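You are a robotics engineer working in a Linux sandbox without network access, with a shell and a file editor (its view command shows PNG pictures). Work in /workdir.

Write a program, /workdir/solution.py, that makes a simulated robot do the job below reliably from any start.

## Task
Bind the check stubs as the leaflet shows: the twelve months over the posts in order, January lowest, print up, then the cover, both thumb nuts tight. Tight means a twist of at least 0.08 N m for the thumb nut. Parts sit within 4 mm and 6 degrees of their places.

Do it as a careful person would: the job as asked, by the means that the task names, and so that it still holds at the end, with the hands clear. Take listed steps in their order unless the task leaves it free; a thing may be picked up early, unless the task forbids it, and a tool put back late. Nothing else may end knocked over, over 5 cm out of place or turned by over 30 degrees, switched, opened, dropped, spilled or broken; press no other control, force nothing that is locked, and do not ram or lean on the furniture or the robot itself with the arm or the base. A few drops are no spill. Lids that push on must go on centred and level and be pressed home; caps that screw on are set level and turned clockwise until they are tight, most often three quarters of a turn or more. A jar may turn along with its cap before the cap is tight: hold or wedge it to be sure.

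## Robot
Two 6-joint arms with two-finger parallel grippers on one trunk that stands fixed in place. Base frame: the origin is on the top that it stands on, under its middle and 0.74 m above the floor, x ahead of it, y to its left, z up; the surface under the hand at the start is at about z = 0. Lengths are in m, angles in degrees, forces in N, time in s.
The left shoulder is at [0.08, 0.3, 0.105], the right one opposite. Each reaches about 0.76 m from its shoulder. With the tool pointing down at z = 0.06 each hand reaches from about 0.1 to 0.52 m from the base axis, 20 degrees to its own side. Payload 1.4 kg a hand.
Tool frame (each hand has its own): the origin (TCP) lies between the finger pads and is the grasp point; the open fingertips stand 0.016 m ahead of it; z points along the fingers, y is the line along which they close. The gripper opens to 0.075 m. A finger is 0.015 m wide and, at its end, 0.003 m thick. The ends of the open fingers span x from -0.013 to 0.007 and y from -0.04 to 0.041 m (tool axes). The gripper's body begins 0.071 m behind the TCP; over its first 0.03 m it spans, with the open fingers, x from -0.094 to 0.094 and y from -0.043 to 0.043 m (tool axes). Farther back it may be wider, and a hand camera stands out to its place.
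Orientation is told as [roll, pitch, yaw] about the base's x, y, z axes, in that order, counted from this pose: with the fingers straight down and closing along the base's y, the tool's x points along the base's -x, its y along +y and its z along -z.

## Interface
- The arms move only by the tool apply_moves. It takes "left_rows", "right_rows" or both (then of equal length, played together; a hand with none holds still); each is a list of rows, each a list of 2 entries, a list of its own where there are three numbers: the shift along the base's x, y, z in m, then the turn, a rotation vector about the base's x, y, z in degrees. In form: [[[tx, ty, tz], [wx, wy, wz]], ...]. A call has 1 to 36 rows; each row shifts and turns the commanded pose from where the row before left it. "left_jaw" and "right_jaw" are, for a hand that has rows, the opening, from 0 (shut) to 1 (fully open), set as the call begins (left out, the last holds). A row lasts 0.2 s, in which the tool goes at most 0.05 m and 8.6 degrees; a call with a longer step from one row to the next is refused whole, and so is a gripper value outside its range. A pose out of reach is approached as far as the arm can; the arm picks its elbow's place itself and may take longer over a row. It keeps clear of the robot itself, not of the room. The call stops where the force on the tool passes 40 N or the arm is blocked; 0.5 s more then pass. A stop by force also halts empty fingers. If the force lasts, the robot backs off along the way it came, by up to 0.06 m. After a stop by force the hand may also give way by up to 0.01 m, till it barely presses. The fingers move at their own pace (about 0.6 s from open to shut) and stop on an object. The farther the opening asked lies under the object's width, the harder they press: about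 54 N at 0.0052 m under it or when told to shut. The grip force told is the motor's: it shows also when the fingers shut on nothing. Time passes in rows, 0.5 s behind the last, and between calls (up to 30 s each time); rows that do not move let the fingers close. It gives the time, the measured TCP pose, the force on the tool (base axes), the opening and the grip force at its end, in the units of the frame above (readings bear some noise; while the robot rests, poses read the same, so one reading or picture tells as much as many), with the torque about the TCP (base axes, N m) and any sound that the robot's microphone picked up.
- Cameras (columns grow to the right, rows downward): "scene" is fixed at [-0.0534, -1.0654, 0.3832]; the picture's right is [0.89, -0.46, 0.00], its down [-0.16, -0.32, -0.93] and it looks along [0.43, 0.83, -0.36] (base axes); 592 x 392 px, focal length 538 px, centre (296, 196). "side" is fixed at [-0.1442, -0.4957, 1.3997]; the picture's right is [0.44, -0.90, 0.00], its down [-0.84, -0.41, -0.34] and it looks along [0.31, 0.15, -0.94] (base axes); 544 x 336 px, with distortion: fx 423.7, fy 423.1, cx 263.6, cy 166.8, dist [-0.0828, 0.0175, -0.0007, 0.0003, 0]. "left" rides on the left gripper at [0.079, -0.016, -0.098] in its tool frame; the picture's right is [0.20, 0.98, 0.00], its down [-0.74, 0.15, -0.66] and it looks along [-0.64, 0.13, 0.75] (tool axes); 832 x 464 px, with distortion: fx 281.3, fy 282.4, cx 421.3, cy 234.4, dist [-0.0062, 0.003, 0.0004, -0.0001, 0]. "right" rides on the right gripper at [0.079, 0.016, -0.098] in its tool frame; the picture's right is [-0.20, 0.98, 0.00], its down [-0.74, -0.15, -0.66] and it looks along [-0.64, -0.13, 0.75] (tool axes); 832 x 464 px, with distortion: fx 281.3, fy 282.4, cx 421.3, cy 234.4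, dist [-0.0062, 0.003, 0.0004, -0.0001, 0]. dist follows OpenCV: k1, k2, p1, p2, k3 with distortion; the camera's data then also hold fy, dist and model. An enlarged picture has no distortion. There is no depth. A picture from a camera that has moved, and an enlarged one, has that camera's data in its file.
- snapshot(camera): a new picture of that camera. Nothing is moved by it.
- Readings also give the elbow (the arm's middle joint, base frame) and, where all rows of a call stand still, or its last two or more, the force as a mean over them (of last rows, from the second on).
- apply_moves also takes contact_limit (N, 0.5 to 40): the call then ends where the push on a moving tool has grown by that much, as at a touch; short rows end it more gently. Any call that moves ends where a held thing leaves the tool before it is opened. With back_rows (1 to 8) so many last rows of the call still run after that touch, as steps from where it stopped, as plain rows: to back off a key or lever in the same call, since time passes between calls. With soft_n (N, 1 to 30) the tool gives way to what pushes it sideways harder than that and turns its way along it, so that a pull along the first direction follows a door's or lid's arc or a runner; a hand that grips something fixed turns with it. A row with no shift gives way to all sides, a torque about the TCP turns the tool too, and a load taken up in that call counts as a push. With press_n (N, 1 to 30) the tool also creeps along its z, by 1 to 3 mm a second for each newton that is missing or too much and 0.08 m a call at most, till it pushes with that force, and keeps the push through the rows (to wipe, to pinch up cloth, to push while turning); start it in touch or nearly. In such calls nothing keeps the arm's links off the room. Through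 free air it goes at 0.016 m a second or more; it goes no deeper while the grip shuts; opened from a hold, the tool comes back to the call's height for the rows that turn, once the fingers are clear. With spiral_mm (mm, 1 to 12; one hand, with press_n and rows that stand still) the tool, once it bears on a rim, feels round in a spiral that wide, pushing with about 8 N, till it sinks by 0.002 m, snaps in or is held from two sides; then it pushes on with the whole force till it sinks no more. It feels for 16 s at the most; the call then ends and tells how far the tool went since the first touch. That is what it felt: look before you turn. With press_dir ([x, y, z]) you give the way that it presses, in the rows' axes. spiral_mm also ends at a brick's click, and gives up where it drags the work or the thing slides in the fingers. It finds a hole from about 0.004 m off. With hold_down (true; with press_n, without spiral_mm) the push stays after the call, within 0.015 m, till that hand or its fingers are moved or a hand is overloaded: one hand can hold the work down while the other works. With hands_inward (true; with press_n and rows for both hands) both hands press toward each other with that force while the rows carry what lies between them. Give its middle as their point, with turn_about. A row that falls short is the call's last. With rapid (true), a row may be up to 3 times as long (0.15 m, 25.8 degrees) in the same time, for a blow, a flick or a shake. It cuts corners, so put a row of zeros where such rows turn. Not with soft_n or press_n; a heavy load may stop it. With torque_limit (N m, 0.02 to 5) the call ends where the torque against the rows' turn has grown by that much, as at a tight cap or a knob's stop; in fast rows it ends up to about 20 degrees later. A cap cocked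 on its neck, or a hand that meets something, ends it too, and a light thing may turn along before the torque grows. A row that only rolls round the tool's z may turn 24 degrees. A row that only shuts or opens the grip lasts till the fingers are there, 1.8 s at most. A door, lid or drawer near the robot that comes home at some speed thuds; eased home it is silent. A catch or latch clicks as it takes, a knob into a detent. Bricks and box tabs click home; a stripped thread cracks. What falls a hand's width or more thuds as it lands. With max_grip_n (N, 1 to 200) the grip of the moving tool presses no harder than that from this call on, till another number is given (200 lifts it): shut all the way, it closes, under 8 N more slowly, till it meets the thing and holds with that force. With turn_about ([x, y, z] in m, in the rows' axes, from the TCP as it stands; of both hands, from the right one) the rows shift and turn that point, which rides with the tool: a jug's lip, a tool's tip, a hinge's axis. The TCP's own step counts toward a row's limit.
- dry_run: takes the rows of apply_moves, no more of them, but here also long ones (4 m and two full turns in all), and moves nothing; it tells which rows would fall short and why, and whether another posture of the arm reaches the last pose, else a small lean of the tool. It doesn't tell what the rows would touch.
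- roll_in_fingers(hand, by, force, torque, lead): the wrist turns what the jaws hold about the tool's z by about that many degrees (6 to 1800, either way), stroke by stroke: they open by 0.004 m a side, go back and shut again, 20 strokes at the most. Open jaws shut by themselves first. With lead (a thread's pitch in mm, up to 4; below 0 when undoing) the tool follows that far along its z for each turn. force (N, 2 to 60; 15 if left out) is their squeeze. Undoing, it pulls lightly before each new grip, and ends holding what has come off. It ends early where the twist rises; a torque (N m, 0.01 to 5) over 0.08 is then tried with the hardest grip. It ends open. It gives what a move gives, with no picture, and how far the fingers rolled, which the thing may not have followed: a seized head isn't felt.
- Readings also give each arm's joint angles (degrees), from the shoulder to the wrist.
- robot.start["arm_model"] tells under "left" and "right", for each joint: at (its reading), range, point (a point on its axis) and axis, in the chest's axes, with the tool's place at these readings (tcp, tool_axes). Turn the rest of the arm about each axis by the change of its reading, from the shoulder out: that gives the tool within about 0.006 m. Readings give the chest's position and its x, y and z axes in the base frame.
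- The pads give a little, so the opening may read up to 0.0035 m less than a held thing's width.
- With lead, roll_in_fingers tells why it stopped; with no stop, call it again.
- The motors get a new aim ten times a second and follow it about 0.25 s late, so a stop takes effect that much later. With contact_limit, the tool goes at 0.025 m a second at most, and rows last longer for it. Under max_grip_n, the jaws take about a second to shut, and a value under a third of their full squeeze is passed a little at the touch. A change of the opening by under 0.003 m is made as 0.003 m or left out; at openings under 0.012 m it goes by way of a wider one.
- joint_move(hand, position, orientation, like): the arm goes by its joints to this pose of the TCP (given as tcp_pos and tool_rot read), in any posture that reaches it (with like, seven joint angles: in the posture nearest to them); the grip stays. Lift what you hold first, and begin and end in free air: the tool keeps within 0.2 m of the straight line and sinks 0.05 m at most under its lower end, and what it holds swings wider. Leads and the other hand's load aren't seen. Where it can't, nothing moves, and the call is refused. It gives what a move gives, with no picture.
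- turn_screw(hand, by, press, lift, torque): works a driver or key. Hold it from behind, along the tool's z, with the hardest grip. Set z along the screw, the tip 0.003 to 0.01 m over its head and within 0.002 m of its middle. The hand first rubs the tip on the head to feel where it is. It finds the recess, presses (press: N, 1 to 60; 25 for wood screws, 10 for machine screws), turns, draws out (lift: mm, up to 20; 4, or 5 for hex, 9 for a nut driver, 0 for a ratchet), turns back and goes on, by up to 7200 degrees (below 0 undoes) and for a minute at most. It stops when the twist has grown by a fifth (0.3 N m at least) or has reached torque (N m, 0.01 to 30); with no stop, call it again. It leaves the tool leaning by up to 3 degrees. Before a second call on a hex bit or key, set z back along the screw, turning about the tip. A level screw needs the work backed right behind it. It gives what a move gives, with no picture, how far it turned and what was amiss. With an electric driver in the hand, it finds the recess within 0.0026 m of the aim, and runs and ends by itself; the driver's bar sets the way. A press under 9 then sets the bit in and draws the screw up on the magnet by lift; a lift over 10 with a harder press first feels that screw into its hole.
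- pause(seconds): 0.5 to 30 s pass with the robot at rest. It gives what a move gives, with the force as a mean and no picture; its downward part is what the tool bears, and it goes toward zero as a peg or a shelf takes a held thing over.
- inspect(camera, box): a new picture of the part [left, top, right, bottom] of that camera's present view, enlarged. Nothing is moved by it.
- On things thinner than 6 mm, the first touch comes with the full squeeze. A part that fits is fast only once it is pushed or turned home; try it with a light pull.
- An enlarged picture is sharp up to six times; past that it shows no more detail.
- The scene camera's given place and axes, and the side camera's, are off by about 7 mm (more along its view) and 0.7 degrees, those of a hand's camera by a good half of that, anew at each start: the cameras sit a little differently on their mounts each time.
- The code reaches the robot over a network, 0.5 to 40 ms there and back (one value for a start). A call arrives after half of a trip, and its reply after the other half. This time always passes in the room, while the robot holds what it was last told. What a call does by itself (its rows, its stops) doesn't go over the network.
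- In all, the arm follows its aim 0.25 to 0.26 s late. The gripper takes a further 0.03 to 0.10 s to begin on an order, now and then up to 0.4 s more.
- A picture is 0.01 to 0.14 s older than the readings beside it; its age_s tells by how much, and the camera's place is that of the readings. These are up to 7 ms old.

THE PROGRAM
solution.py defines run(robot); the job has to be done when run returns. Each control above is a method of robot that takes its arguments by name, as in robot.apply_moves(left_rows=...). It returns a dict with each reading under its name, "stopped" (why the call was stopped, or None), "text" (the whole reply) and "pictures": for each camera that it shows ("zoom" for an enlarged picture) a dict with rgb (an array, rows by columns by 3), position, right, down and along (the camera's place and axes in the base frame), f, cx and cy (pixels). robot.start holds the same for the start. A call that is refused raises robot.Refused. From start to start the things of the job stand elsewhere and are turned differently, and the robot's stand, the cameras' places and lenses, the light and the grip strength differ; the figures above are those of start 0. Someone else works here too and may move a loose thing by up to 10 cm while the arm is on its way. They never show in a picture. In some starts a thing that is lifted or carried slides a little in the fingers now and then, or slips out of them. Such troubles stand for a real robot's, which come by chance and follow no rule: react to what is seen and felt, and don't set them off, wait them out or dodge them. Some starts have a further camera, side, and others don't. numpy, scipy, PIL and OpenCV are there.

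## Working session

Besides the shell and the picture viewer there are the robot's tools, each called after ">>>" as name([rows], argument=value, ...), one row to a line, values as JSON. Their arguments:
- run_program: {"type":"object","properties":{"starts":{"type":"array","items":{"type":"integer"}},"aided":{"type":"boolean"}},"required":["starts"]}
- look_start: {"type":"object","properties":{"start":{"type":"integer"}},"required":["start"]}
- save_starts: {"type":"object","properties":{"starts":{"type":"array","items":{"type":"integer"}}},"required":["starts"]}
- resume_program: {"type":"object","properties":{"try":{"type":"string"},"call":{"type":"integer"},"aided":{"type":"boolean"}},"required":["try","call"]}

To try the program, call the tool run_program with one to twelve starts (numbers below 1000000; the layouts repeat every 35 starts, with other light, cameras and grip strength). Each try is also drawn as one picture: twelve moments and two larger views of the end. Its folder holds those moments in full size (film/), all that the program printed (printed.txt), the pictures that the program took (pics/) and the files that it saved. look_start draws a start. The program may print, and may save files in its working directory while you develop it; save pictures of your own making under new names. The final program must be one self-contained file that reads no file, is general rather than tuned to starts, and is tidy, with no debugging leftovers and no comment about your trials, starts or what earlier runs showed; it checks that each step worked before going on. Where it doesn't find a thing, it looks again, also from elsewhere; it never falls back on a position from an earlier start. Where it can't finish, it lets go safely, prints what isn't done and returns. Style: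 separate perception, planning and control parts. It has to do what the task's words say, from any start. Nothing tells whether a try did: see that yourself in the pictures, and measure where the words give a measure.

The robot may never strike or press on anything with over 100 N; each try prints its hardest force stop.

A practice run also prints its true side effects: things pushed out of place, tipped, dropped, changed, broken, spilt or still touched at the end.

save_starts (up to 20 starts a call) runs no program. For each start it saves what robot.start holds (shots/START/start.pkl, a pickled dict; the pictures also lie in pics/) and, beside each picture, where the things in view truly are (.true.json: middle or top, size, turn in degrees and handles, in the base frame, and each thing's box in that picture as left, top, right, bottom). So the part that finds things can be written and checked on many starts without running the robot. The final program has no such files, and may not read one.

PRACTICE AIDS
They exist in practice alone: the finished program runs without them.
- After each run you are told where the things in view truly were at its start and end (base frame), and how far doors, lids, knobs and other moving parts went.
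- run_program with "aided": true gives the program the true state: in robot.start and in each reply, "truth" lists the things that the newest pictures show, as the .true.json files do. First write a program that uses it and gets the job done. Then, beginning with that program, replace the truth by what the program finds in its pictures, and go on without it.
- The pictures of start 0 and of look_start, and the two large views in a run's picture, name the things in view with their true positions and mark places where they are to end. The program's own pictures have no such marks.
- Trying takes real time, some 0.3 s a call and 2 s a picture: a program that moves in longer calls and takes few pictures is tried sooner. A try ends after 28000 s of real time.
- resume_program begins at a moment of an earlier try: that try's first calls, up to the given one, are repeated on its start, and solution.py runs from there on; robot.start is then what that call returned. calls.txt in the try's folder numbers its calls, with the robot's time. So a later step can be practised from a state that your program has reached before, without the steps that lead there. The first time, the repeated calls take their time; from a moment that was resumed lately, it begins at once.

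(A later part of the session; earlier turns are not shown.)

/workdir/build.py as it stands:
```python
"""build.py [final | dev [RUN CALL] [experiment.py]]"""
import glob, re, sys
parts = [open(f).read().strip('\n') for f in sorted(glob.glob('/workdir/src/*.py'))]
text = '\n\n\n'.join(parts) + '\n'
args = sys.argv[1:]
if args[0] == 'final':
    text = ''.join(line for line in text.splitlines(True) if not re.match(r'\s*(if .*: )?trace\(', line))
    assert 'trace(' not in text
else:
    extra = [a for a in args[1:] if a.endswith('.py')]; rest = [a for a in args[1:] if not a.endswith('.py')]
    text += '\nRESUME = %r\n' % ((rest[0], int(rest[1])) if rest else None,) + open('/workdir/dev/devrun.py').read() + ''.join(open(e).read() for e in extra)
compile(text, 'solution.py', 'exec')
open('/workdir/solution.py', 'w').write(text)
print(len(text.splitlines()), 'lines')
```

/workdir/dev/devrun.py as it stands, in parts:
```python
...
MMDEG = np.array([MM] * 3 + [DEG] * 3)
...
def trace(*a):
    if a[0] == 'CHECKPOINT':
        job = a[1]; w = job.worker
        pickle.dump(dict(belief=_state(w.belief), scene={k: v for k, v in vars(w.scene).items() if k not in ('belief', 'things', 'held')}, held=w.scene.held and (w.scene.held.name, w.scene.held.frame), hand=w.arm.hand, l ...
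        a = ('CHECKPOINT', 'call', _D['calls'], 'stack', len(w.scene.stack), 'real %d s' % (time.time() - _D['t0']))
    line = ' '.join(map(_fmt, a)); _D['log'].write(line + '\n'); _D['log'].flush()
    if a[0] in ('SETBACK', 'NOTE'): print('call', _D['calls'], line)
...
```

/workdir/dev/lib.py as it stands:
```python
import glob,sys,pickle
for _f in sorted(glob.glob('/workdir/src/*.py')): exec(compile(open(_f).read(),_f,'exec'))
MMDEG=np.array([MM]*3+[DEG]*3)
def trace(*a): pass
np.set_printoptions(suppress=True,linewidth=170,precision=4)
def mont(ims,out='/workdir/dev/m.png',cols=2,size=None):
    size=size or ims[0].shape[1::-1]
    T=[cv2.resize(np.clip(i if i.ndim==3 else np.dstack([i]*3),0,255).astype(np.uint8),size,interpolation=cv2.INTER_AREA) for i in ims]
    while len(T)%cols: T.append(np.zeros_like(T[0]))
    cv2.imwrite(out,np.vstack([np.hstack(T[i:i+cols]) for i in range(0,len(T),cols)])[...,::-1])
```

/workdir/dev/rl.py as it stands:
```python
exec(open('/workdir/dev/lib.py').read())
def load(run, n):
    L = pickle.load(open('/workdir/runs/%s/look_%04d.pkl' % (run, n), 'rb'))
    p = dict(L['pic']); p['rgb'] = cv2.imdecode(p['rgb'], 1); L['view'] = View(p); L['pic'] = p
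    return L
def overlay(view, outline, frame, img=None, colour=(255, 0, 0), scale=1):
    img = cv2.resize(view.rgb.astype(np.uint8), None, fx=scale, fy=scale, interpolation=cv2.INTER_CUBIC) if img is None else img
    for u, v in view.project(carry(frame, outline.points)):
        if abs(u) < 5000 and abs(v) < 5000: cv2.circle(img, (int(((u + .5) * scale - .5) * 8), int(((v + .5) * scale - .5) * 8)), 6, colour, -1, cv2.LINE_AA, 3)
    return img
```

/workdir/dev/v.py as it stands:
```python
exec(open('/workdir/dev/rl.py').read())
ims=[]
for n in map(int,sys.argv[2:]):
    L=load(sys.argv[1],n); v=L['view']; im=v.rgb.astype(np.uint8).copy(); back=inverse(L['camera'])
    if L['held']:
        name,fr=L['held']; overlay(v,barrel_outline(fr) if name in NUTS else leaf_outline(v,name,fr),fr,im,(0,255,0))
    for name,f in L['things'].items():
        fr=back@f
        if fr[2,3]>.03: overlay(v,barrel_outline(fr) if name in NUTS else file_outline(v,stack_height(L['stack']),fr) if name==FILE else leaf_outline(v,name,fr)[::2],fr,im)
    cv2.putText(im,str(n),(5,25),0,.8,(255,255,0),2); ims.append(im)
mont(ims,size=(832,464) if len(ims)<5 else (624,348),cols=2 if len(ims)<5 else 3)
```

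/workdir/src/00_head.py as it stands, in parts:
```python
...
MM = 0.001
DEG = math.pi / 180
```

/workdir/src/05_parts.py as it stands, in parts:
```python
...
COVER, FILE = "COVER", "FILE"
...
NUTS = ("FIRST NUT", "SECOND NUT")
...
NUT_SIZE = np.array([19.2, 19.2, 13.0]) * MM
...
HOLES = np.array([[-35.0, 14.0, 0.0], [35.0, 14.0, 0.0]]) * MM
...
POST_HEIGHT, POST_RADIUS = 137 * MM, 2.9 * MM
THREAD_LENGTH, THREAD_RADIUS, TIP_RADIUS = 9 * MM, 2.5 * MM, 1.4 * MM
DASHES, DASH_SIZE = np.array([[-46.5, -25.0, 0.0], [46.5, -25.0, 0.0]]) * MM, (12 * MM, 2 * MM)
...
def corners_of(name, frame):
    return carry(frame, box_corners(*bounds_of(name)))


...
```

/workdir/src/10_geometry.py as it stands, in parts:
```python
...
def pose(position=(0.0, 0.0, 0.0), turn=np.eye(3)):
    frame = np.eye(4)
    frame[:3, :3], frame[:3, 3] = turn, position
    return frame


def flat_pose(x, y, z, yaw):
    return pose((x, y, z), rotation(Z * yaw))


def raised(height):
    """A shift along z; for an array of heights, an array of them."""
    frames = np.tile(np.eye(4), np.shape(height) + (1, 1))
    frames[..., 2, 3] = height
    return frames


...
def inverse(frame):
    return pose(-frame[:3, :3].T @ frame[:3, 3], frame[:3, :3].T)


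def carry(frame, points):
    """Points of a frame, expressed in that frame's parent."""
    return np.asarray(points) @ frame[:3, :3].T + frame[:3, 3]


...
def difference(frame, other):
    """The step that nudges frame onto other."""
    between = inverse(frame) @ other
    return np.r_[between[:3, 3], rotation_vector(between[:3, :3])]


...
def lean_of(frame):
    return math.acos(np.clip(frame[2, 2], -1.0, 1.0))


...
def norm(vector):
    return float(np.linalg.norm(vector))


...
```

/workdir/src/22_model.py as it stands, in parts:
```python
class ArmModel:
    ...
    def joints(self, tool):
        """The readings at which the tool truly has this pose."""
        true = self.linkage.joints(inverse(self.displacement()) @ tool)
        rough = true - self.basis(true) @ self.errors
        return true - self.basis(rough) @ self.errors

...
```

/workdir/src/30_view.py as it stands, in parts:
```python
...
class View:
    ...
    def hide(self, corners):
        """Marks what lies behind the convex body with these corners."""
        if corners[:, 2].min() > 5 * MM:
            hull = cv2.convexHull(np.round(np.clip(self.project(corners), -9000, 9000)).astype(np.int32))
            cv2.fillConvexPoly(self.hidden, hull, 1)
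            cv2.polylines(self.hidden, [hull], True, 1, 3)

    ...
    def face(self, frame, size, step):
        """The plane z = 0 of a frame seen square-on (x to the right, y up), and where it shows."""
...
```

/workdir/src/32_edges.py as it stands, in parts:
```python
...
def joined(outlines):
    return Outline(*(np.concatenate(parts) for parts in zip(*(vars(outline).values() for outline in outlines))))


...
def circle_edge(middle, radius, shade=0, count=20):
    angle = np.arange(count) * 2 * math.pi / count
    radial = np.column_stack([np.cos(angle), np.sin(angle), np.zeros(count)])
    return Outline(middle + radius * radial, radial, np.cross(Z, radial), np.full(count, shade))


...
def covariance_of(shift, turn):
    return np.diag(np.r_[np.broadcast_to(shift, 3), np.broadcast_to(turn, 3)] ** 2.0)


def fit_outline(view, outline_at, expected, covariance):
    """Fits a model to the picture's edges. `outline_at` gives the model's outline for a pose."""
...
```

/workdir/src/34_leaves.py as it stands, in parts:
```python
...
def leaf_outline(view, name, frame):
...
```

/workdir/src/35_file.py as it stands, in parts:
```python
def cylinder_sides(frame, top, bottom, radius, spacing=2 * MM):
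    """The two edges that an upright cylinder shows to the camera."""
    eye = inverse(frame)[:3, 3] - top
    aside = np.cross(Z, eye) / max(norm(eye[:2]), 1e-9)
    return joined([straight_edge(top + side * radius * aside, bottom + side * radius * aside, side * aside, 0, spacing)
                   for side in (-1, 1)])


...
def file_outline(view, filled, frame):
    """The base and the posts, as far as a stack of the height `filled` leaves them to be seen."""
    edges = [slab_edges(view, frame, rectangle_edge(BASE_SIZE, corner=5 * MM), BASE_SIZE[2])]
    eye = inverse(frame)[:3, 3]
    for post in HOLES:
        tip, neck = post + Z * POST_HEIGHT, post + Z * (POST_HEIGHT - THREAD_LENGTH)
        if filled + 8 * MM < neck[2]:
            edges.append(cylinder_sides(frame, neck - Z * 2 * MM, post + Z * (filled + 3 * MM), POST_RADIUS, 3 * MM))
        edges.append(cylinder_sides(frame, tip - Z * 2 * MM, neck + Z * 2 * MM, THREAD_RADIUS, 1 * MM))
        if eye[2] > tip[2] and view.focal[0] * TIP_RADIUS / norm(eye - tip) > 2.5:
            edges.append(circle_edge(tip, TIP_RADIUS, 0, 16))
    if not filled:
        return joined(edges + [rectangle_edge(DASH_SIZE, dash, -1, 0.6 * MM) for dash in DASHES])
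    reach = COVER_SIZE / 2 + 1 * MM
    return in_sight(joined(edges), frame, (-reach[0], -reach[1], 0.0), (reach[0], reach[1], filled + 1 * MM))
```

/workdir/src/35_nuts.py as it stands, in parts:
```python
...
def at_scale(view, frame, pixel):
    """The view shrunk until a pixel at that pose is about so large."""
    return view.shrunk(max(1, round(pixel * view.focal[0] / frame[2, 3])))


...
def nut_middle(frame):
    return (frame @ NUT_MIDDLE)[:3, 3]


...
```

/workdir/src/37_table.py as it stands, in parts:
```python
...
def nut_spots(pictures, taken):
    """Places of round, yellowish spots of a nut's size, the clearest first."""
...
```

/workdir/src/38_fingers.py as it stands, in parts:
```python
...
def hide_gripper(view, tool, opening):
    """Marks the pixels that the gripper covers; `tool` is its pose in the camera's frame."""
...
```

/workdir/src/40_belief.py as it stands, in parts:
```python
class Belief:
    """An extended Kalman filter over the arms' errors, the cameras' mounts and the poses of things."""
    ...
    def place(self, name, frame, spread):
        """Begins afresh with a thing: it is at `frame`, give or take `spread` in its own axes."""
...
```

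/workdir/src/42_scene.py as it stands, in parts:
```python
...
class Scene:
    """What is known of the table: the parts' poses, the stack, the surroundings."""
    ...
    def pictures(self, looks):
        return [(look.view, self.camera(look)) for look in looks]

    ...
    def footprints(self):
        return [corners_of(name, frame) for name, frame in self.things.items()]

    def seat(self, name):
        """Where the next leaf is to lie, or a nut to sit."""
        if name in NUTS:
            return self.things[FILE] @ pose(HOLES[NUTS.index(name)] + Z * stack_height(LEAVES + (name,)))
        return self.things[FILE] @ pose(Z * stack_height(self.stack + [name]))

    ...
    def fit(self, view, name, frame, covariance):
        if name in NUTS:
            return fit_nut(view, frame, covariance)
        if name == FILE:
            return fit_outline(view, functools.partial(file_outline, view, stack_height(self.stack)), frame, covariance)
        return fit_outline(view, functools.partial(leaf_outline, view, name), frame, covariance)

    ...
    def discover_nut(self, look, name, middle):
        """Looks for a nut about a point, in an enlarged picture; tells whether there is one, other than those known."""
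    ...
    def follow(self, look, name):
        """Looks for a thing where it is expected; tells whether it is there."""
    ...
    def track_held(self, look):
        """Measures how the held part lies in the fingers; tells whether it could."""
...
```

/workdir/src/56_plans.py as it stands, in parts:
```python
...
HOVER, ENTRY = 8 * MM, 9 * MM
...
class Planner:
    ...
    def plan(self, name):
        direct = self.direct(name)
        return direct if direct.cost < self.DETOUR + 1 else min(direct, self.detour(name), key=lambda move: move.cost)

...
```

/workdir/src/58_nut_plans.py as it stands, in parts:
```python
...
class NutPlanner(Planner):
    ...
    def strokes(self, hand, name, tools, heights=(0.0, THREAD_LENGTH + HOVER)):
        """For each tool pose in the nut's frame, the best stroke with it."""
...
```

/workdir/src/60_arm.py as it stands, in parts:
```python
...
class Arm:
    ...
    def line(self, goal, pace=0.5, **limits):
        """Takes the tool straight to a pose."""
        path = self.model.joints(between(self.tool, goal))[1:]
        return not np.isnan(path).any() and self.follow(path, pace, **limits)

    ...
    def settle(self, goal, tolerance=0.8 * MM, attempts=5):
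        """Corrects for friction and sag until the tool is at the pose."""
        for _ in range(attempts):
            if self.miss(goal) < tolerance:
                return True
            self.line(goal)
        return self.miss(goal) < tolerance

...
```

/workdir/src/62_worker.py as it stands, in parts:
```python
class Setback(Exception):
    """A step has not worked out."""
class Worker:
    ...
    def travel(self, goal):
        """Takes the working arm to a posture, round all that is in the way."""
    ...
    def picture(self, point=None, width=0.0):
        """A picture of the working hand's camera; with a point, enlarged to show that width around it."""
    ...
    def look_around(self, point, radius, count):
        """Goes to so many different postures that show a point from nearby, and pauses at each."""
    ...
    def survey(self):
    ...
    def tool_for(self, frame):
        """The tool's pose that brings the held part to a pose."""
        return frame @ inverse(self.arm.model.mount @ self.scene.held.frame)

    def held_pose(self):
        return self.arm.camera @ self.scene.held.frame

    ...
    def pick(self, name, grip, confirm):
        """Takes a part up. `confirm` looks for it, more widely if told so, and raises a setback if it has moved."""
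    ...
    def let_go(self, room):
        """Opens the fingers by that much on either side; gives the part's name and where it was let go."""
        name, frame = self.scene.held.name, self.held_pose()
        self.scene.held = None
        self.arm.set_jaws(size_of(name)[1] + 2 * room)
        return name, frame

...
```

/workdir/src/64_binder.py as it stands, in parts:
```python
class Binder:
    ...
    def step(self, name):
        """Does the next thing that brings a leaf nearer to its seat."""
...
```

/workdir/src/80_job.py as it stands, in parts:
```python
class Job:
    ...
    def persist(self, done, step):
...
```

View /workdir/dev/m.png

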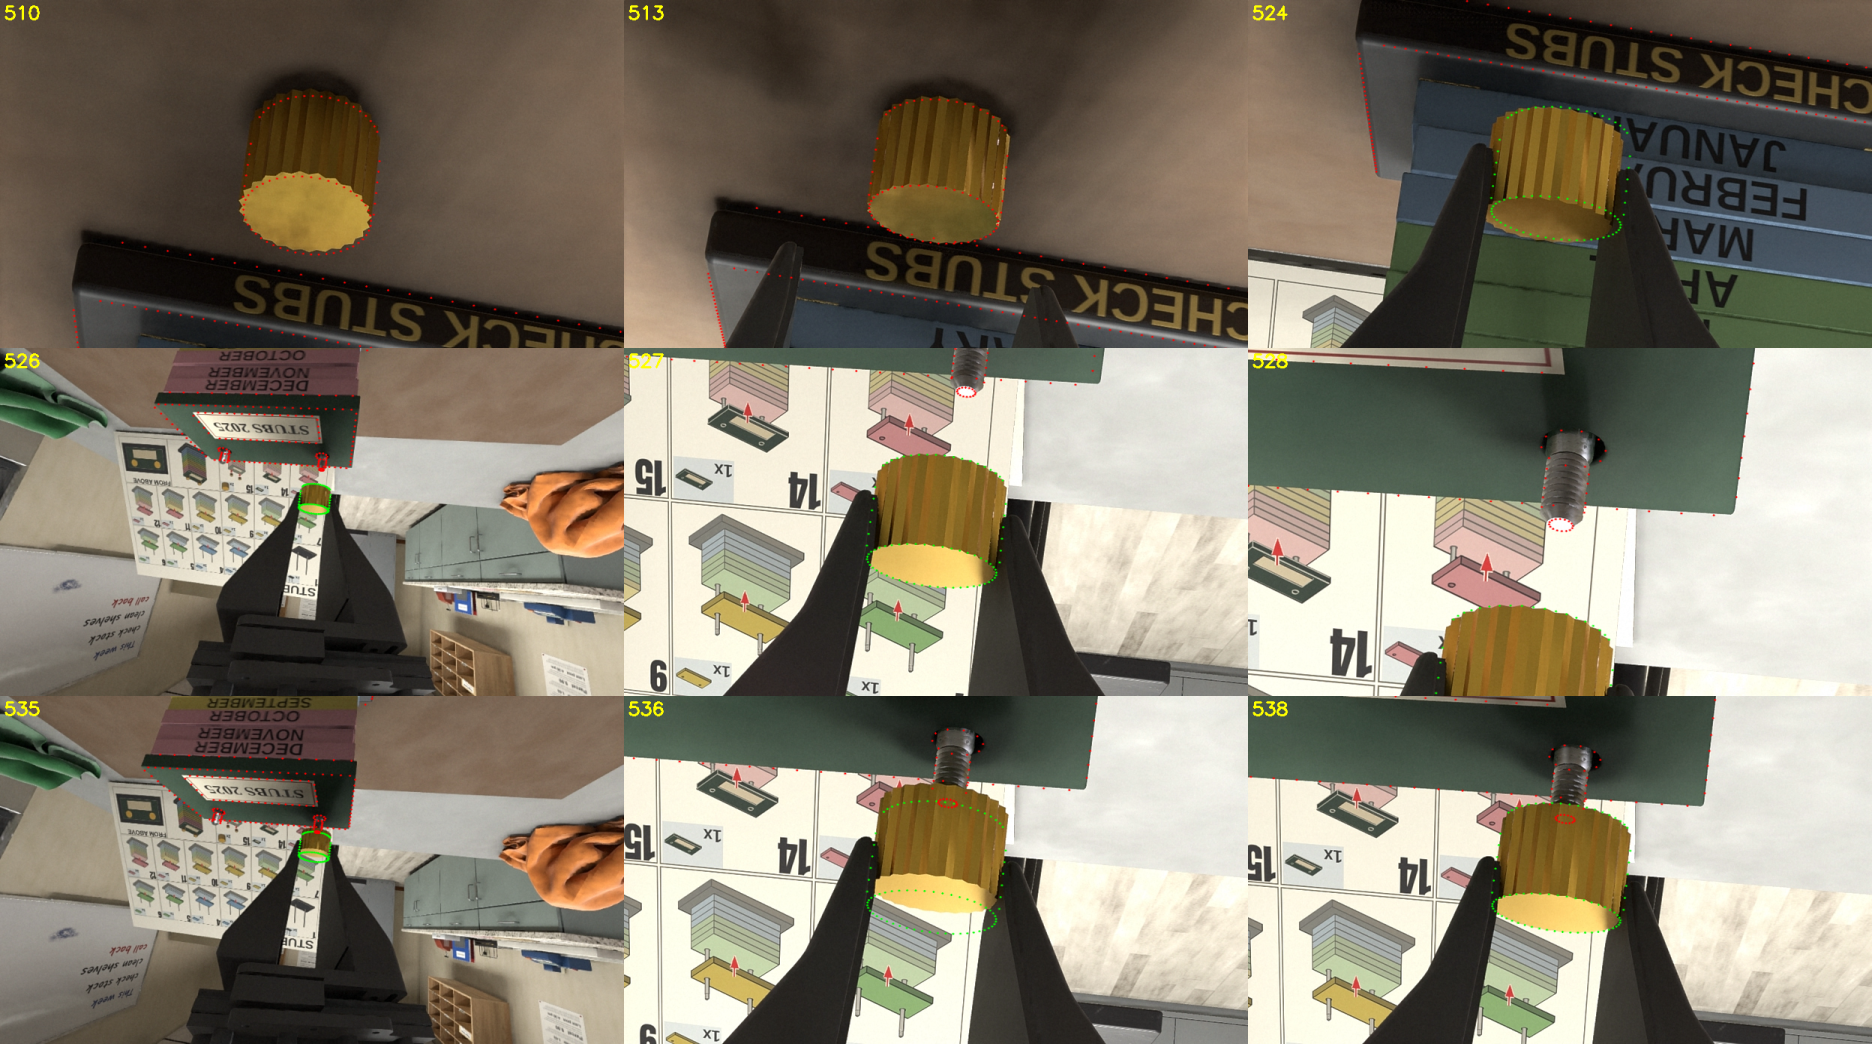

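```bash
cd /workdir; cat > dev/t36.py <<'EOF'
exec(open('/workdir/dev/rl.py').read())
L=load('012_start3',528); v=L['view']; fr=inverse(L['camera'])@L['things'][FILE]
tip=carry(fr,HOLES[0]+Z*POST_HEIGHT); eye=inverse(fr)[:3,3]-HOLES[0]-Z*POST_HEIGHT; print(eye/MM, v.focal/tip[2]*MM)
aside=np.cross(Z,eye)/norm(eye[:2])
F=fr@pose(HOLES[0]+Z*(POST_HEIGHT-5*MM),np.column_stack([aside,Z,np.cross(aside,Z)]))
im=v.face(F,(14*MM,16*MM),.02*MM)[0].astype(np.uint8).copy()
for z in range(0,14,1): cv2.line(im,(0,150+z*50),(60,150+z*50),(255,0,0),1)
for x in (-2.9,-2.5,-1.4,1.4,2.5,2.9): cv2.line(im,(int(350+x*50),0),(int(350+x*50),110),(255,0,0),1); cv2.line(im,(int(350+x*50),740),(int(350+x*50),800),(255,0,0),1)
mont([im],cols=1)
EOF
python3 dev/t36.py
```

```text
[ -16.6314 -125.6679   69.4463] [11.4453 11.4453]
```

View /workdir/dev/m.png

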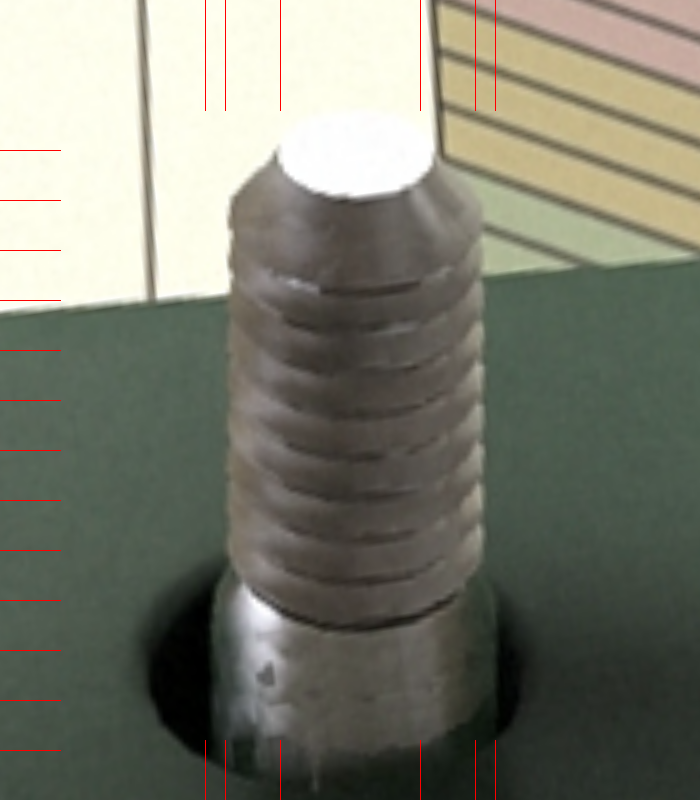

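```bash
cd /workdir; python3 - <<'EOF'
def sub(f,a,b,cnt=1):
    s=open(f).read(); assert a in s,(f,a); open(f,'w').write(s.replace(a,b) if cnt==0 else s.replace(a,b,cnt))
sub('src/05_parts.py','9 * MM, 2.5 * MM, 1.4 * MM','9 * MM, 2.5 * MM, 1.55 * MM')
sub('src/35_file.py','''        edges.append(cylinder_sides(frame, tip - Z * 2 * MM, neck + Z * 2 * MM, THREAD_RADIUS, 1 * MM))
        if eye[2] > tip[2] and view.focal[0] * TIP_RADIUS / norm(eye - tip) > 2.5:
''','''        pixel = norm(eye - tip) / view.focal[0]
        edges.append(cylinder_sides(frame, tip - Z * 2 * MM, neck + Z * 1.5 * MM, THREAD_RADIUS, min(2.5 * pixel, 1 * MM)))
        if eye[2] > tip[2] and TIP_RADIUS > 2.8 * pixel:
''')
sub('src/42_scene.py','''        if name == FILE:
            return fit_outline(view''','''        if name == FILE:
            view = at_scale(view, frame @ raised(POST_HEIGHT), 0.2 * MM)
            return fit_outline(view''')
EOF
cat > dev/t37.py <<'EOF'
exec(open('/workdir/dev/rl.py').read())
L=load('012_start3',528); v=L['view']; fr=inverse(L['camera'])@L['things'][FILE]
S=Scene(Belief({'a':None}) if 0 else type('B',(),dict(things={}))()); S.stack=L['stack']
f=S.fit(v,FILE,fr,covariance_of(1*MM,.2*DEG)); print(f.support,f.count,difference(fr,f.frame)/MMDEG)
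EOF
python3 dev/t37.py
cat > dev/x1.py <<'EOF'

def nut_confirm(w):
    def confirm(name, wide=False):
        middle = nut_middle(w.scene.things[name])
        w.look(wide)
        look = w.picture(middle, w.CLOSE_UP)
        if not w.scene.follow(look, name) and not w.scene.discover_nut(look, name, middle):
            raise Setback('nut lost')
    return confirm

def EXPERIMENT(job):
    w, S = job.worker, job.scene
    job.persist(lambda: COVER in S.stack, lambda: job.binder.step(COVER))
    P = NutPlanner(S)
    for name in NUTS:
        middle = nut_middle(S.things[name])
        for _ in w.look_around(middle, 25 * MM, 1):
            w.look(); S.discover_nut(w.picture(middle, w.CLOSE_UP), name, middle)
    name = NUTS[0]
    move = P.plan(name)
    w.pick(name, move.grip, nut_confirm(w))
    w.look()
    arm = w.arm
    st = P.strokes(arm.hand, name, w.tool_for(np.eye(4))[None])[0]
    spin = st.tool @ inverse(w.tool_for(np.eye(4)))
    def at(h, a=0): return w.tool_for(S.seat(name) @ flat_pose(0, 0, h, -a) @ spin)
    def where(*a):
        trace('NOTE', *a, difference(S.seat(name) @ spin, w.held_pose()) / MMDEG, 'F', arm.reply[arm.hand + '_wrist_force'], arm.reply[arm.hand + '_torque'])
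    def see():
        S.track_held(w.picture(nut_middle(w.held_pose()), w.CLOSE_UP))
    for a in (st.angle, 0):
        w.travel(arm.model.joints(at(THREAD_LENGTH + HOVER + 4 * MM, a)))
        w.look()
        tip = carry(S.seat(name), Z * (THREAD_LENGTH - NUT_SIZE[2]))
        look = w.picture(tip, 40 * MM); look.view.hide(corners_of(name, S.held.frame)); S.follow(look, FILE)
        trace('NOTE', 'file', S.things[FILE][:3, 3] / MM)
    for _ in range(2):
        arm.line(at(THREAD_LENGTH + 5 * MM)); arm.settle(at(THREAD_LENGTH + 5 * MM), 0.6 * MM, 4)
        w.look(); where('over')
    for h in (7, 3):
        ok = arm.line(at(h * MM), contact_limit=6)
        w.look(); where('down', h, ok)
        if not ok: break
    trace('CHECKPOINT', job)
    h = difference(S.seat(name) @ spin, w.held_pose())[2] - 1.5 * MM
    ok = arm.follow(arm.model.joints(np.array([at(h, a) for a in np.linspace(0, st.angle, 13)])), 0.7)
    w.look(); where('turned', ok)
    grip = w.held_pose()
    w.let_go(5 * MM); w.belief.place(name, grip, Scene.SET_DOWN)
    w.look(); S.follow(w.picture(nut_middle(grip), w.CLOSE_UP), name)
    trace('NOTE', 'free', difference(S.seat(name), S.things[name]) / MMDEG)
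    trace('CHECKPOINT', job)
EOF
python3 build.py dev 011_start3 468 dev/x1.py
```

```text
0.8 32 [ 0.0658 -1.4331  0.9614  0.1323 -0.0703  0.0341]
2391 lines
```

>>> resume_program(try="011_start3", call=468, aided=true)

```text
start 3: the program ran to its end; ended at 716 s after 79 calls; force stops 0; side effects: none; picture: runs/013_start3/film.png
truly, at the start (base frame, m): stub file middle [0.269, -0.097, 0.081], turned -89.0 degrees; january stub pad middle [0.306, -0.379, 0.011], turned -87.0 degrees; february stub pad middle [0.176, -0.246, 0.011], turned -119.0 degrees; march stub pad middle [0.398, -0.241, 0.011], turned -89.0 degrees; april stub pad middle [0.295, 0.051, 0.011], turned -85.0 degrees; may stub pad middle [0.147, 0.195, 0.011], turned 104.0 degrees; june stub pad middle [0.436, 0.054, 0.011], turned 92.0 degrees; july stub pad middle [0.185, -0.386, 0.011], turned 51.0 degrees; august stub pad middle [0.401, -0.377, 0.011], turned -89.0 degrees; september stub pad middle [0.303, -0.243, 0.011], turned -85.0 degrees; october stub pad middle [0.19, 0.06, 0.011], turned 1.0 degrees; november stub pad middle [0.387, 0.189, 0.011], turned -87.0 degrees; december stub pad middle [0.292, 0.187, 0.011], turned -92.0 degrees; stub file cover middle [0.394, -0.094, 0.01], turned -91.0 degrees; thumb nut middle [0.197, -0.128, 0.013], turned -76.0 degrees; thumb nut middle [0.145, -0.019, 0.01], turned -29.0 degrees
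truly, at the end (base frame, m): stub file middle [0.269, -0.097, 0.081], turned -89.0 degrees; january stub pad middle [0.269, -0.097, 0.023], turned -89.0 degrees; february stub pad middle [0.268, -0.096, 0.033], turned -89.0 degrees; march stub pad middle [0.269, -0.097, 0.043], turned -88.0 degrees; april stub pad middle [0.269, -0.097, 0.053], turned -88.0 degrees; may stub pad middle [0.269, -0.098, 0.063], turned -88.0 degrees; june stub pad middle [0.268, -0.097, 0.072], turned -88.0 degrees; july stub pad middle [0.269, -0.098, 0.082], turned -88.0 degrees; august stub pad middle [0.268, -0.098, 0.092], turned -88.0 degrees; september stub pad middle [0.269, -0.097, 0.102], turned -88.0 degrees; october stub pad middle [0.268, -0.097, 0.112], turned -88.0 degrees; november stub pad middle [0.27, -0.098, 0.122], turned -89.0 degrees; december stub pad middle [0.268, -0.096, 0.132], turned -88.0 degrees; stub file cover middle [0.27, -0.096, 0.141], turned -88.0 degrees; thumb nut middle [0.401, 0.046, 0.013], turned -75.0 degrees; thumb nut middle [0.145, -0.019, 0.01], turned -29.0 degrees
call 517 NOTE file [268.77 -97.91  17.91]
call 521 NOTE file [268.73 -97.81  17.91]
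call 528 NOTE over [-0.05  0.04 15.04 -0.05 -0.13  0.11] F [-1.3, -1.3, -0.4] [-0.01, -0.01, 0.0]
call 535 NOTE over [-0.33  0.05 13.59  0.13  0.13  0.18] F [1.1, 1.1, -0.1] [-0.01, 0.02, 0.02]
call 538 NOTE down 7 True [-0.44  0.04 10.    0.36 -0.13 -0.24] F [1.6, 1.8, 1.8] [-0.01, 0.04, 0.04]
call 541 NOTE down 3 True [-0.47 -0.14  9.94  1.25 -0.02 -0.14] F [-0.4, 0.8, 4.9] [-0.05, 0.0, 0.0]
call 544 NOTE turned True [  3.58  -0.93  10.21   0.29   1.52 -89.54] F [-0.1, -1.5, 4.8] [-0.04, 0.01, 0.06]
call 547 NOTE free [  3.2    1.87  10.21  -0.29   1.4  -44.54]
calls 547 real 124 s stack 13
```

```bash
cd /workdir; sed -n '/^#528/,$p' runs/013_start3/trace.txt | cut -c1-230; python3 dev/v.py 013_start3 535 538 541 543 544 547
```

```text
#528 inspect right [323, 146, 512, 252]
held 0.905 76 [ 0.05 -0.06  0.08 -0.03 -0.04  0.  ]
follow FILE False 0.944 17 [ 0.99 -0.64  0.04  0.1   0.11 -0.18] 31.1
saw COV
NOTE over [-0.05  0.04 15.04 -0.05 -0.13  0.11] F [-1.3, -1.3, -0.4] [-0.01, -0.01, 0.0]
#529 r apply 1  d [ 0.  -0.1 -1. ] t 704 [280.5 -57.8 178.7] F [2.4, 3.1, 2.2] T [-0.01, 0.04, 0.02] w 18.0 16.6  
#530 r apply 1  d [-0.1 -0.5 -0.1] t 705 [280.3 -57.6 178.4] F [0.0, 0.5, -1.1] T [0.0, -0.01, 0.01] w 18.0 16.5  
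#531 r apply 1  d [-0.1 -0.5  0.2] t 706 [280.1 -58.  177.9] F [2.5, 2.3, 1.1] T [0.01, 0.01, -0.04] w 18.0 17  
#532 r apply 1  d [ 0.2 -0.2  0.7] t 707 [280.4 -58.7 177.8] F [0.3, -0.4, 0.2] T [-0.01, -0.01, -0.02] w 18.0 16.7  
#533 r apply 1  d [0.1 0.3 0.8] t 707 [280.4 -58.3 178.1] F [1.1, 1.1, -0.1] T [-0.01, 0.02, 0.02] w 18.0 16.7  
#534 snapshot right
#535 inspect right [323, 146, 512, 252]
held 0.905 76 [-0.02  0.   -0.01  0.02 -0.02 -0.  ]
follow FILE False 1 17 [ 0.92 -0.77 -0.07  0.02  0.17 -0.33] 37
saw COV
NOTE over [-0.33  0.05 13.59  0.13  0.13  0.18] F [1.1, 1.1, -0.1] [-0.01, 0.02, 0.02]
#536 r apply 2 {'contact_limit': 6} d [ 0.1 -0.3 -6.6] t 709 [280.1 -58.  174.6] F [1.6, 1.8, 1.8] T [-0.01, 0.04, 0.04] w 18.0 16.7  
#537 snapshot right
#538 inspect right [323, 146, 512, 252]
held 0.929 78 [-0.05  0.04  0.02  0.1  -0.25 -0.  ]
follow FILE False 1 24 [ 1.06 -0.6  -0.21  0.09  0.07 -0.32] 35.9
saw COV
NOTE down 7 True [-0.44  0.04 10.    0.36 -0.13 -0.24] F [1.6, 1.8, 1.8] [-0.01, 0.04, 0.04]
#539 r apply 2 {'contact_limit': 6} d [ 0.2 -0.4 -7. ] t 710 [280.2 -58.4 174.3] F [-0.4, 0.8, 4.9] T [-0.05, 0.0, 0.0] w 18.0 16.7  
#540 snapshot right
#541 inspect right [323, 146, 512, 252]
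held 0.929 78 [ 0.    0.01 -0.01 -0.05  0.05 -0.  ]
follow FILE False 1 24 [ 1.17 -0.33  0.08  0.19  0.03 -0.29] 30.6
saw COV
NOTE down 3 True [-0.47 -0.14  9.94  1.25 -0.02 -0.14] F [-0.4, 0.8, 4.9] [-0.05, 0.0, 0.0]
CHECKPOINT call 541 stack 13 real 91 s
#542 r apply 20  d [ 0.3  2.2 -0.8] t 714 [282.  -58.8 174.9] F [-0.1, -1.5, 4.8] T [-0.04, 0.01, 0.06] w 18.0 16.9  
#543 snapshot right
#544 inspect right [323, 146, 512, 252]
held 0.952 80 [-0.08  0.08 -0.1   0.09 -0.3  -0.  ]
follow FILE True 0.857 60 [ 0.86  0.85  0.52  0.19 -0.28 -0.27] 11.7
saw COV FIL
NOTE turned True [  3.58  -0.93  10.21   0.29   1.52 -89.54] F [-0.1, -1.5, 4.8] [-0.04, 0.01, 0.06]
#545 r apply 1 {'right_jaw': 0.3893333333333333, 'max_grip_n': 200} d [0. 0. 0.] t 716 [281.4 -58.8 172.8] F [0.8, -0.2, 1.8] T [-0.02, -0.01, 0.02] w 29.0 0.1  ['heard: thud']
#546 snapshot right
follow FILE False 0.88 95 [ 0.1   0.45 -1.76 -0.39  0.58 -0.09] 39.9
saw COV
#547 inspect right [323, 150, 513, 256]
follow FIRST NUT False 0.239 34 [ 2.19  0.07 -1.8  -6.1  -6.    0.32] 63.2
NOTE free [  3.2    1.87  10.21  -0.29   1.4  -44.54]
CHECKPOINT call 547 stack 13 real 124 s
```

View /workdir/dev/m.png

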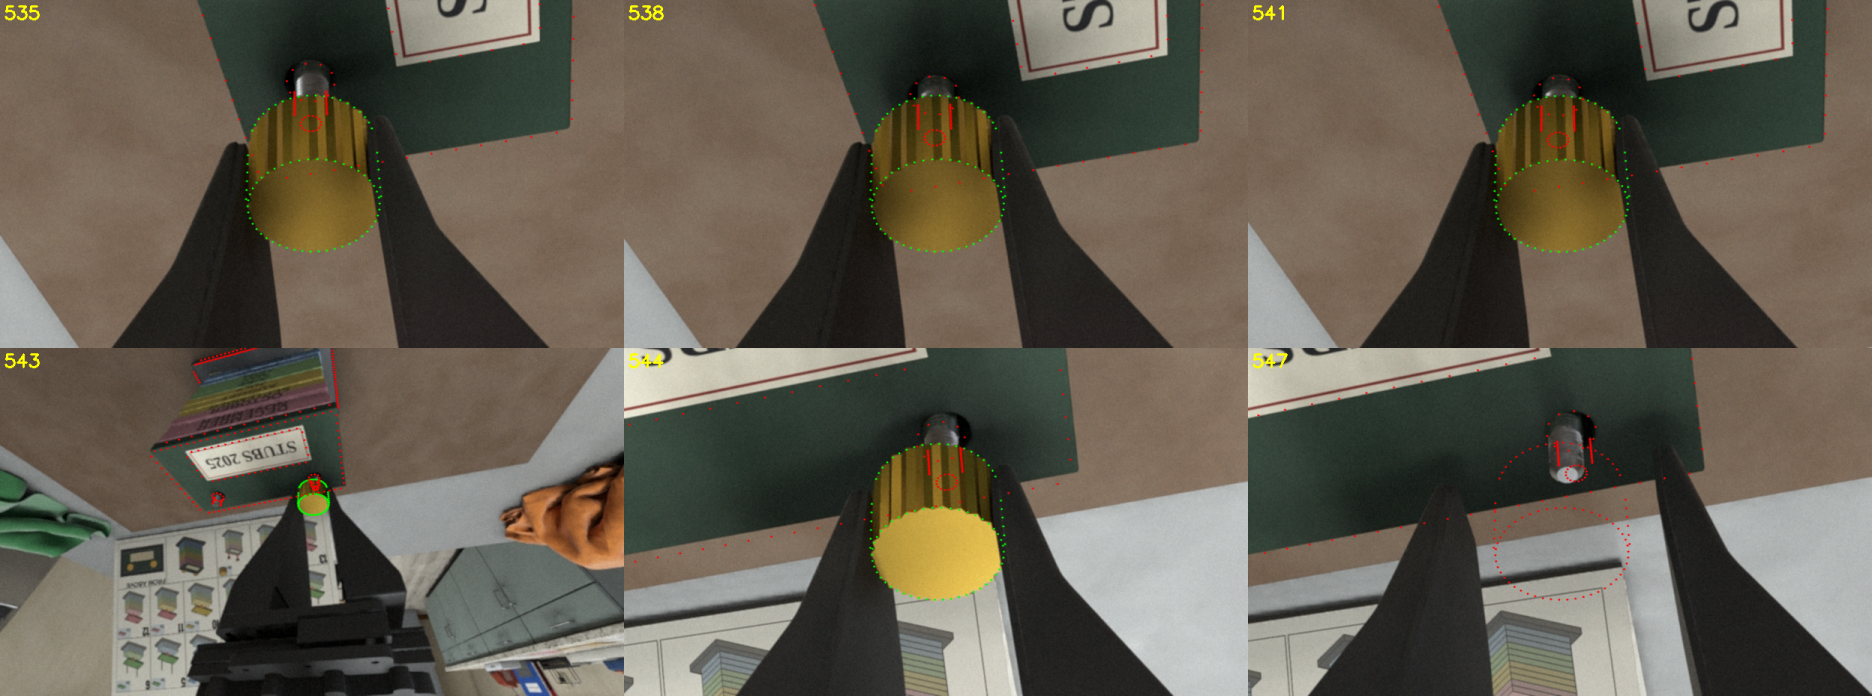

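```bash
cd /workdir; cat > dev/t38.py <<'EOF'
exec(open('/workdir/dev/rl.py').read())
rays=[]
for run,wide,zoom in (('013_start3',515,517),('013_start3',519,521),('012_start3',526,528)):
    W=load(run,wide); L=load(run,zoom); v=L['view']; w=W['view']
    if W['held']: w.hide(corners_of(*W['held']))
    hide_gripper(w,inverse(W['mount']),W['opening'])
    c=fit_outline(w,lambda f:leaf_outline(w,COVER,f),inverse(L['camera'])@L['things'][COVER],covariance_of(1.5*MM,1*DEG))
    tip=inverse(L['camera'])@L['things'][FILE]@pose(HOLES[0]+Z*POST_HEIGHT)
    s=at_scale(v,tip,.15*MM)
    t=fit_outline(s,lambda f:joined([circle_edge(np.zeros(3),TIP_RADIUS,0,24),cylinder_sides(f,-Z*2*MM,-Z*7*MM,THREAD_RADIUS,.5*MM)]),tip,covariance_of(.7*MM,.1*DEG))
    eye=inverse(c.frame)[:3,3]; p=(inverse(c.frame)@t.frame)[:3,3]; rays.append((eye,(p-eye)/norm(p-eye)))
    print(zoom,'cover',c.support,c.count,'in belief',L['things'][COVER][:3,3]/MM,'tip',t.support,t.count,p/MM,'eye',eye/MM,'belief tip in cover',(inverse(L['things'][COVER])@L['things'][FILE]@pose(HOLES[0]+Z*POST_HEIGHT))[:3,3]/MM)
    print([ (t['name'],t['centre'],t['foot_top_z'],t['size']) for t in L['truth'] if 'file' in t['name']])
for R in (rays[:2],rays):
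    A=sum(np.eye(3)-np.outer(d,d) for e,d in R); b=sum((np.eye(3)-np.outer(d,d))@e for e,d in R); x=np.linalg.solve(A,b); print(x/MM,[norm(np.cross(x-e,d))/MM for e,d in R])
EOF
python3 dev/t38.py
cat > dev/x2.py <<'EOF'

def EXPERIMENT(job):
    w, S = job.worker, job.scene
    looks = w.survey()
    todo = list(NUTS)
    for spot in nut_spots(S.pictures(looks), S.footprints()):
        for _ in w.look_around(spot, 25 * MM, 3):
            w.look(True)
            if S.discover_nut(w.picture(spot, w.CLOSE_UP), todo[0], spot):
                f = S.things[todo.pop(0)]; trace('NOTE', spot / MM, nut_middle(f) / MM, lean_of(f) / DEG)
                if lean_of(f) > 1:
                    for _ in w.look_around(spot + f[:3, 2] * -0.03, 25 * MM, 5): w.picture(spot, 35 * MM)
                break
            trace('NOTE', 'no nut', spot / MM)
        if not todo: break
EOF
python3 build.py dev dev/x2.py
```

```text
517 cover 0.9432624113475178 266 in belief [268.8419 -98.0866 145.8339] tip 0.8636363636363636 38 [-33.7912  14.1654   9.0913] eye [-53.1104 -80.2915 126.4832] belief tip in cover [-35.3928  14.243    9.1162]
[('stub file', [0.269, -0.097, 0.081], [0.006, 0.155], [0.13, 0.075, 0.149]), ('stub file cover', [0.27, -0.096, 0.141], [0.137, 0.145], [0.109, 0.054, 0.008])]
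521 cover 0.8870967741935484 165 in belief [268.7831 -97.9966 145.8657] tip 0.8181818181818182 36 [-35.2895  13.5097   8.682 ] eye [ 57.341   -3.9531 122.3813] belief tip in cover [-35.3891  14.2702   9.081 ]
[('stub file', [0.269, -0.097, 0.081], [0.006, 0.155], [0.13, 0.075, 0.149]), ('stub file cover', [0.27, -0.096, 0.141], [0.137, 0.145], [0.109, 0.054, 0.008]), ('stub file leaflet', [0.565, -0.275, 0.133], [0.0, 0.265], [0.42, 0.193, 0.265])]
528 cover 0.9093959731543624 271 in belief [268.0864 -97.8664 145.6302] tip 0.7954545454545454 35 [-34.4918  14.5154   9.562 ] eye [ -52.4142 -110.079    78.1523] belief tip in cover [-34.53    15.3659   9.1591]
[('stub file', [0.269, -0.097, 0.081], [0.006, 0.155], [0.13, 0.075, 0.149]), ('stub file cover', [0.269, -0.097, 0.141], [0.137, 0.145], [0.109, 0.054, 0.008])]
[-33.9906  13.2522  10.2544] [0.02014634329222792, 0.020146343292206822]
[-34.2653  13.3532  10.1105] [0.30454287588065393, 0.12006828257221049, 0.3932583498927757]
2354 lines
```

>>> run_program(starts=[28], aided=true)

```text
start 28: the program ran to its end; ended at 130 s after 52 calls; force stops 0; side effects: none; picture: runs/014_start28/film.png
truly, at the start (base frame, m): stub file middle [0.32, -0.095, 0.081], turned -90.0 degrees; january stub pad middle [0.35, -0.378, 0.011], turned -88.0 degrees; february stub pad middle [0.255, -0.242, 0.011], turned -93.0 degrees; march stub pad middle [0.445, -0.242, 0.011], turned -90.0 degrees; april stub pad middle [0.35, 0.052, 0.011], turned -86.0 degrees; may stub pad middle [0.108, 0.093, 0.005], turned 98.0 degrees; june stub pad middle [0.479, 0.084, 0.011], turned 11.0 degrees; july stub pad middle [0.255, -0.378, 0.011], turned -93.0 degrees; august stub pad middle [0.445, -0.378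, 0.011], turned -90.0 degrees; september stub pad middle [0.35, -0.242, 0.011], turned -86.0 degrees; october stub pad middle [0.255, 0.052, 0.011], turned -92.0 degrees; november stub pad middle [0.445, 0.188, 0.011], turned -88.0 degrees; december stub pad middle [0.35, 0.188, 0.011], turned -93.0 degrees; stub file cover middle [0.445, -0.095, 0.01], turned -92.0 degrees; thumb nut middle [0.192, -0.152, 0.009], turned 88.0 degrees; thumb nut middle [0.168, -0.238, 0.007], turned -88.0 degrees
truly, at the end (base frame, m): stub file middle [0.32, -0.095, 0.081], turned -90.0 degrees; january stub pad middle [0.35, -0.378, 0.011], turned -88.0 degrees; february stub pad middle [0.255, -0.242, 0.011], turned -93.0 degrees; march stub pad middle [0.445, -0.242, 0.011], turned -90.0 degrees; april stub pad middle [0.35, 0.052, 0.011], turned -86.0 degrees; may stub pad middle [0.108, 0.093, 0.005], turned 98.0 degrees; june stub pad middle [0.479, 0.084, 0.011], turned 11.0 degrees; july stub pad middle [0.255, -0.378, 0.011], turned -93.0 degrees; august stub pad middle [0.445, -0.378, 0.011], turned -90.0 degrees; september stub pad middle [0.35, -0.242, 0.011], turned -86.0 degrees; october stub pad middle [0.255, 0.052, 0.011], turned -92.0 degrees; november stub pad middle [0.445, 0.188, 0.011], turned -88.0 degrees; december stub pad middle [0.35, 0.188, 0.011], turned -93.0 degrees; stub file cover middle [0.445, -0.095, 0.01], turned -92.0 degrees; thumb nut middle [0.192, -0.152, 0.009], turned 88.0 degrees; thumb nut middle [0.168, -0.238, 0.007], turned -88.0 degrees
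call 26 NOTE [ 167.  -237.    15.1] [ 167.19 -238.48    6.67] 0.111
call 30 NOTE no nut [519.  365.   15.1]
call 33 NOTE no nut [519.  365.   15.1]
call 36 NOTE no nut [519.  365.   15.1]
call 39 NOTE no nut [ 191.  -151.    15.1]
call 42 NOTE [ 191.  -151.    15.1] [ 190.66 -152.68    9.52] 85.5
calls 52 real 123 s stack 0
```

```bash
cd /workdir; grep -E "find nut|inspect" runs/014_start28/trace.txt; python3 dev/v.py 014_start28 26 30 39 42 44 46 48 50 52
```

```text
#26 inspect right [326, 59, 489, 151]
find nut 0.986 139 0.858 False
#30 inspect left [0, 78, 250, 218]
find nut 0.599 85 -0.0411 False
#33 inspect left [296, 80, 437, 158]
find nut 0.589 83 0.0323 False
#36 inspect left [595, 110, 733, 187]
find nut 0 0 0.719 False
#39 inspect left [422, 38, 575, 123]
find nut 1 141 0.0366 False
#42 inspect left [376, 104, 514, 182]
find nut 0.915 130 -0.518 False
#44 inspect left [430, 37, 569, 114]
#46 inspect left [305, 152, 443, 229]
#48 inspect left [693, 157, 832, 235]
#50 inspect left [372, 93, 511, 170]
#52 inspect left [568, 306, 706, 384]
```

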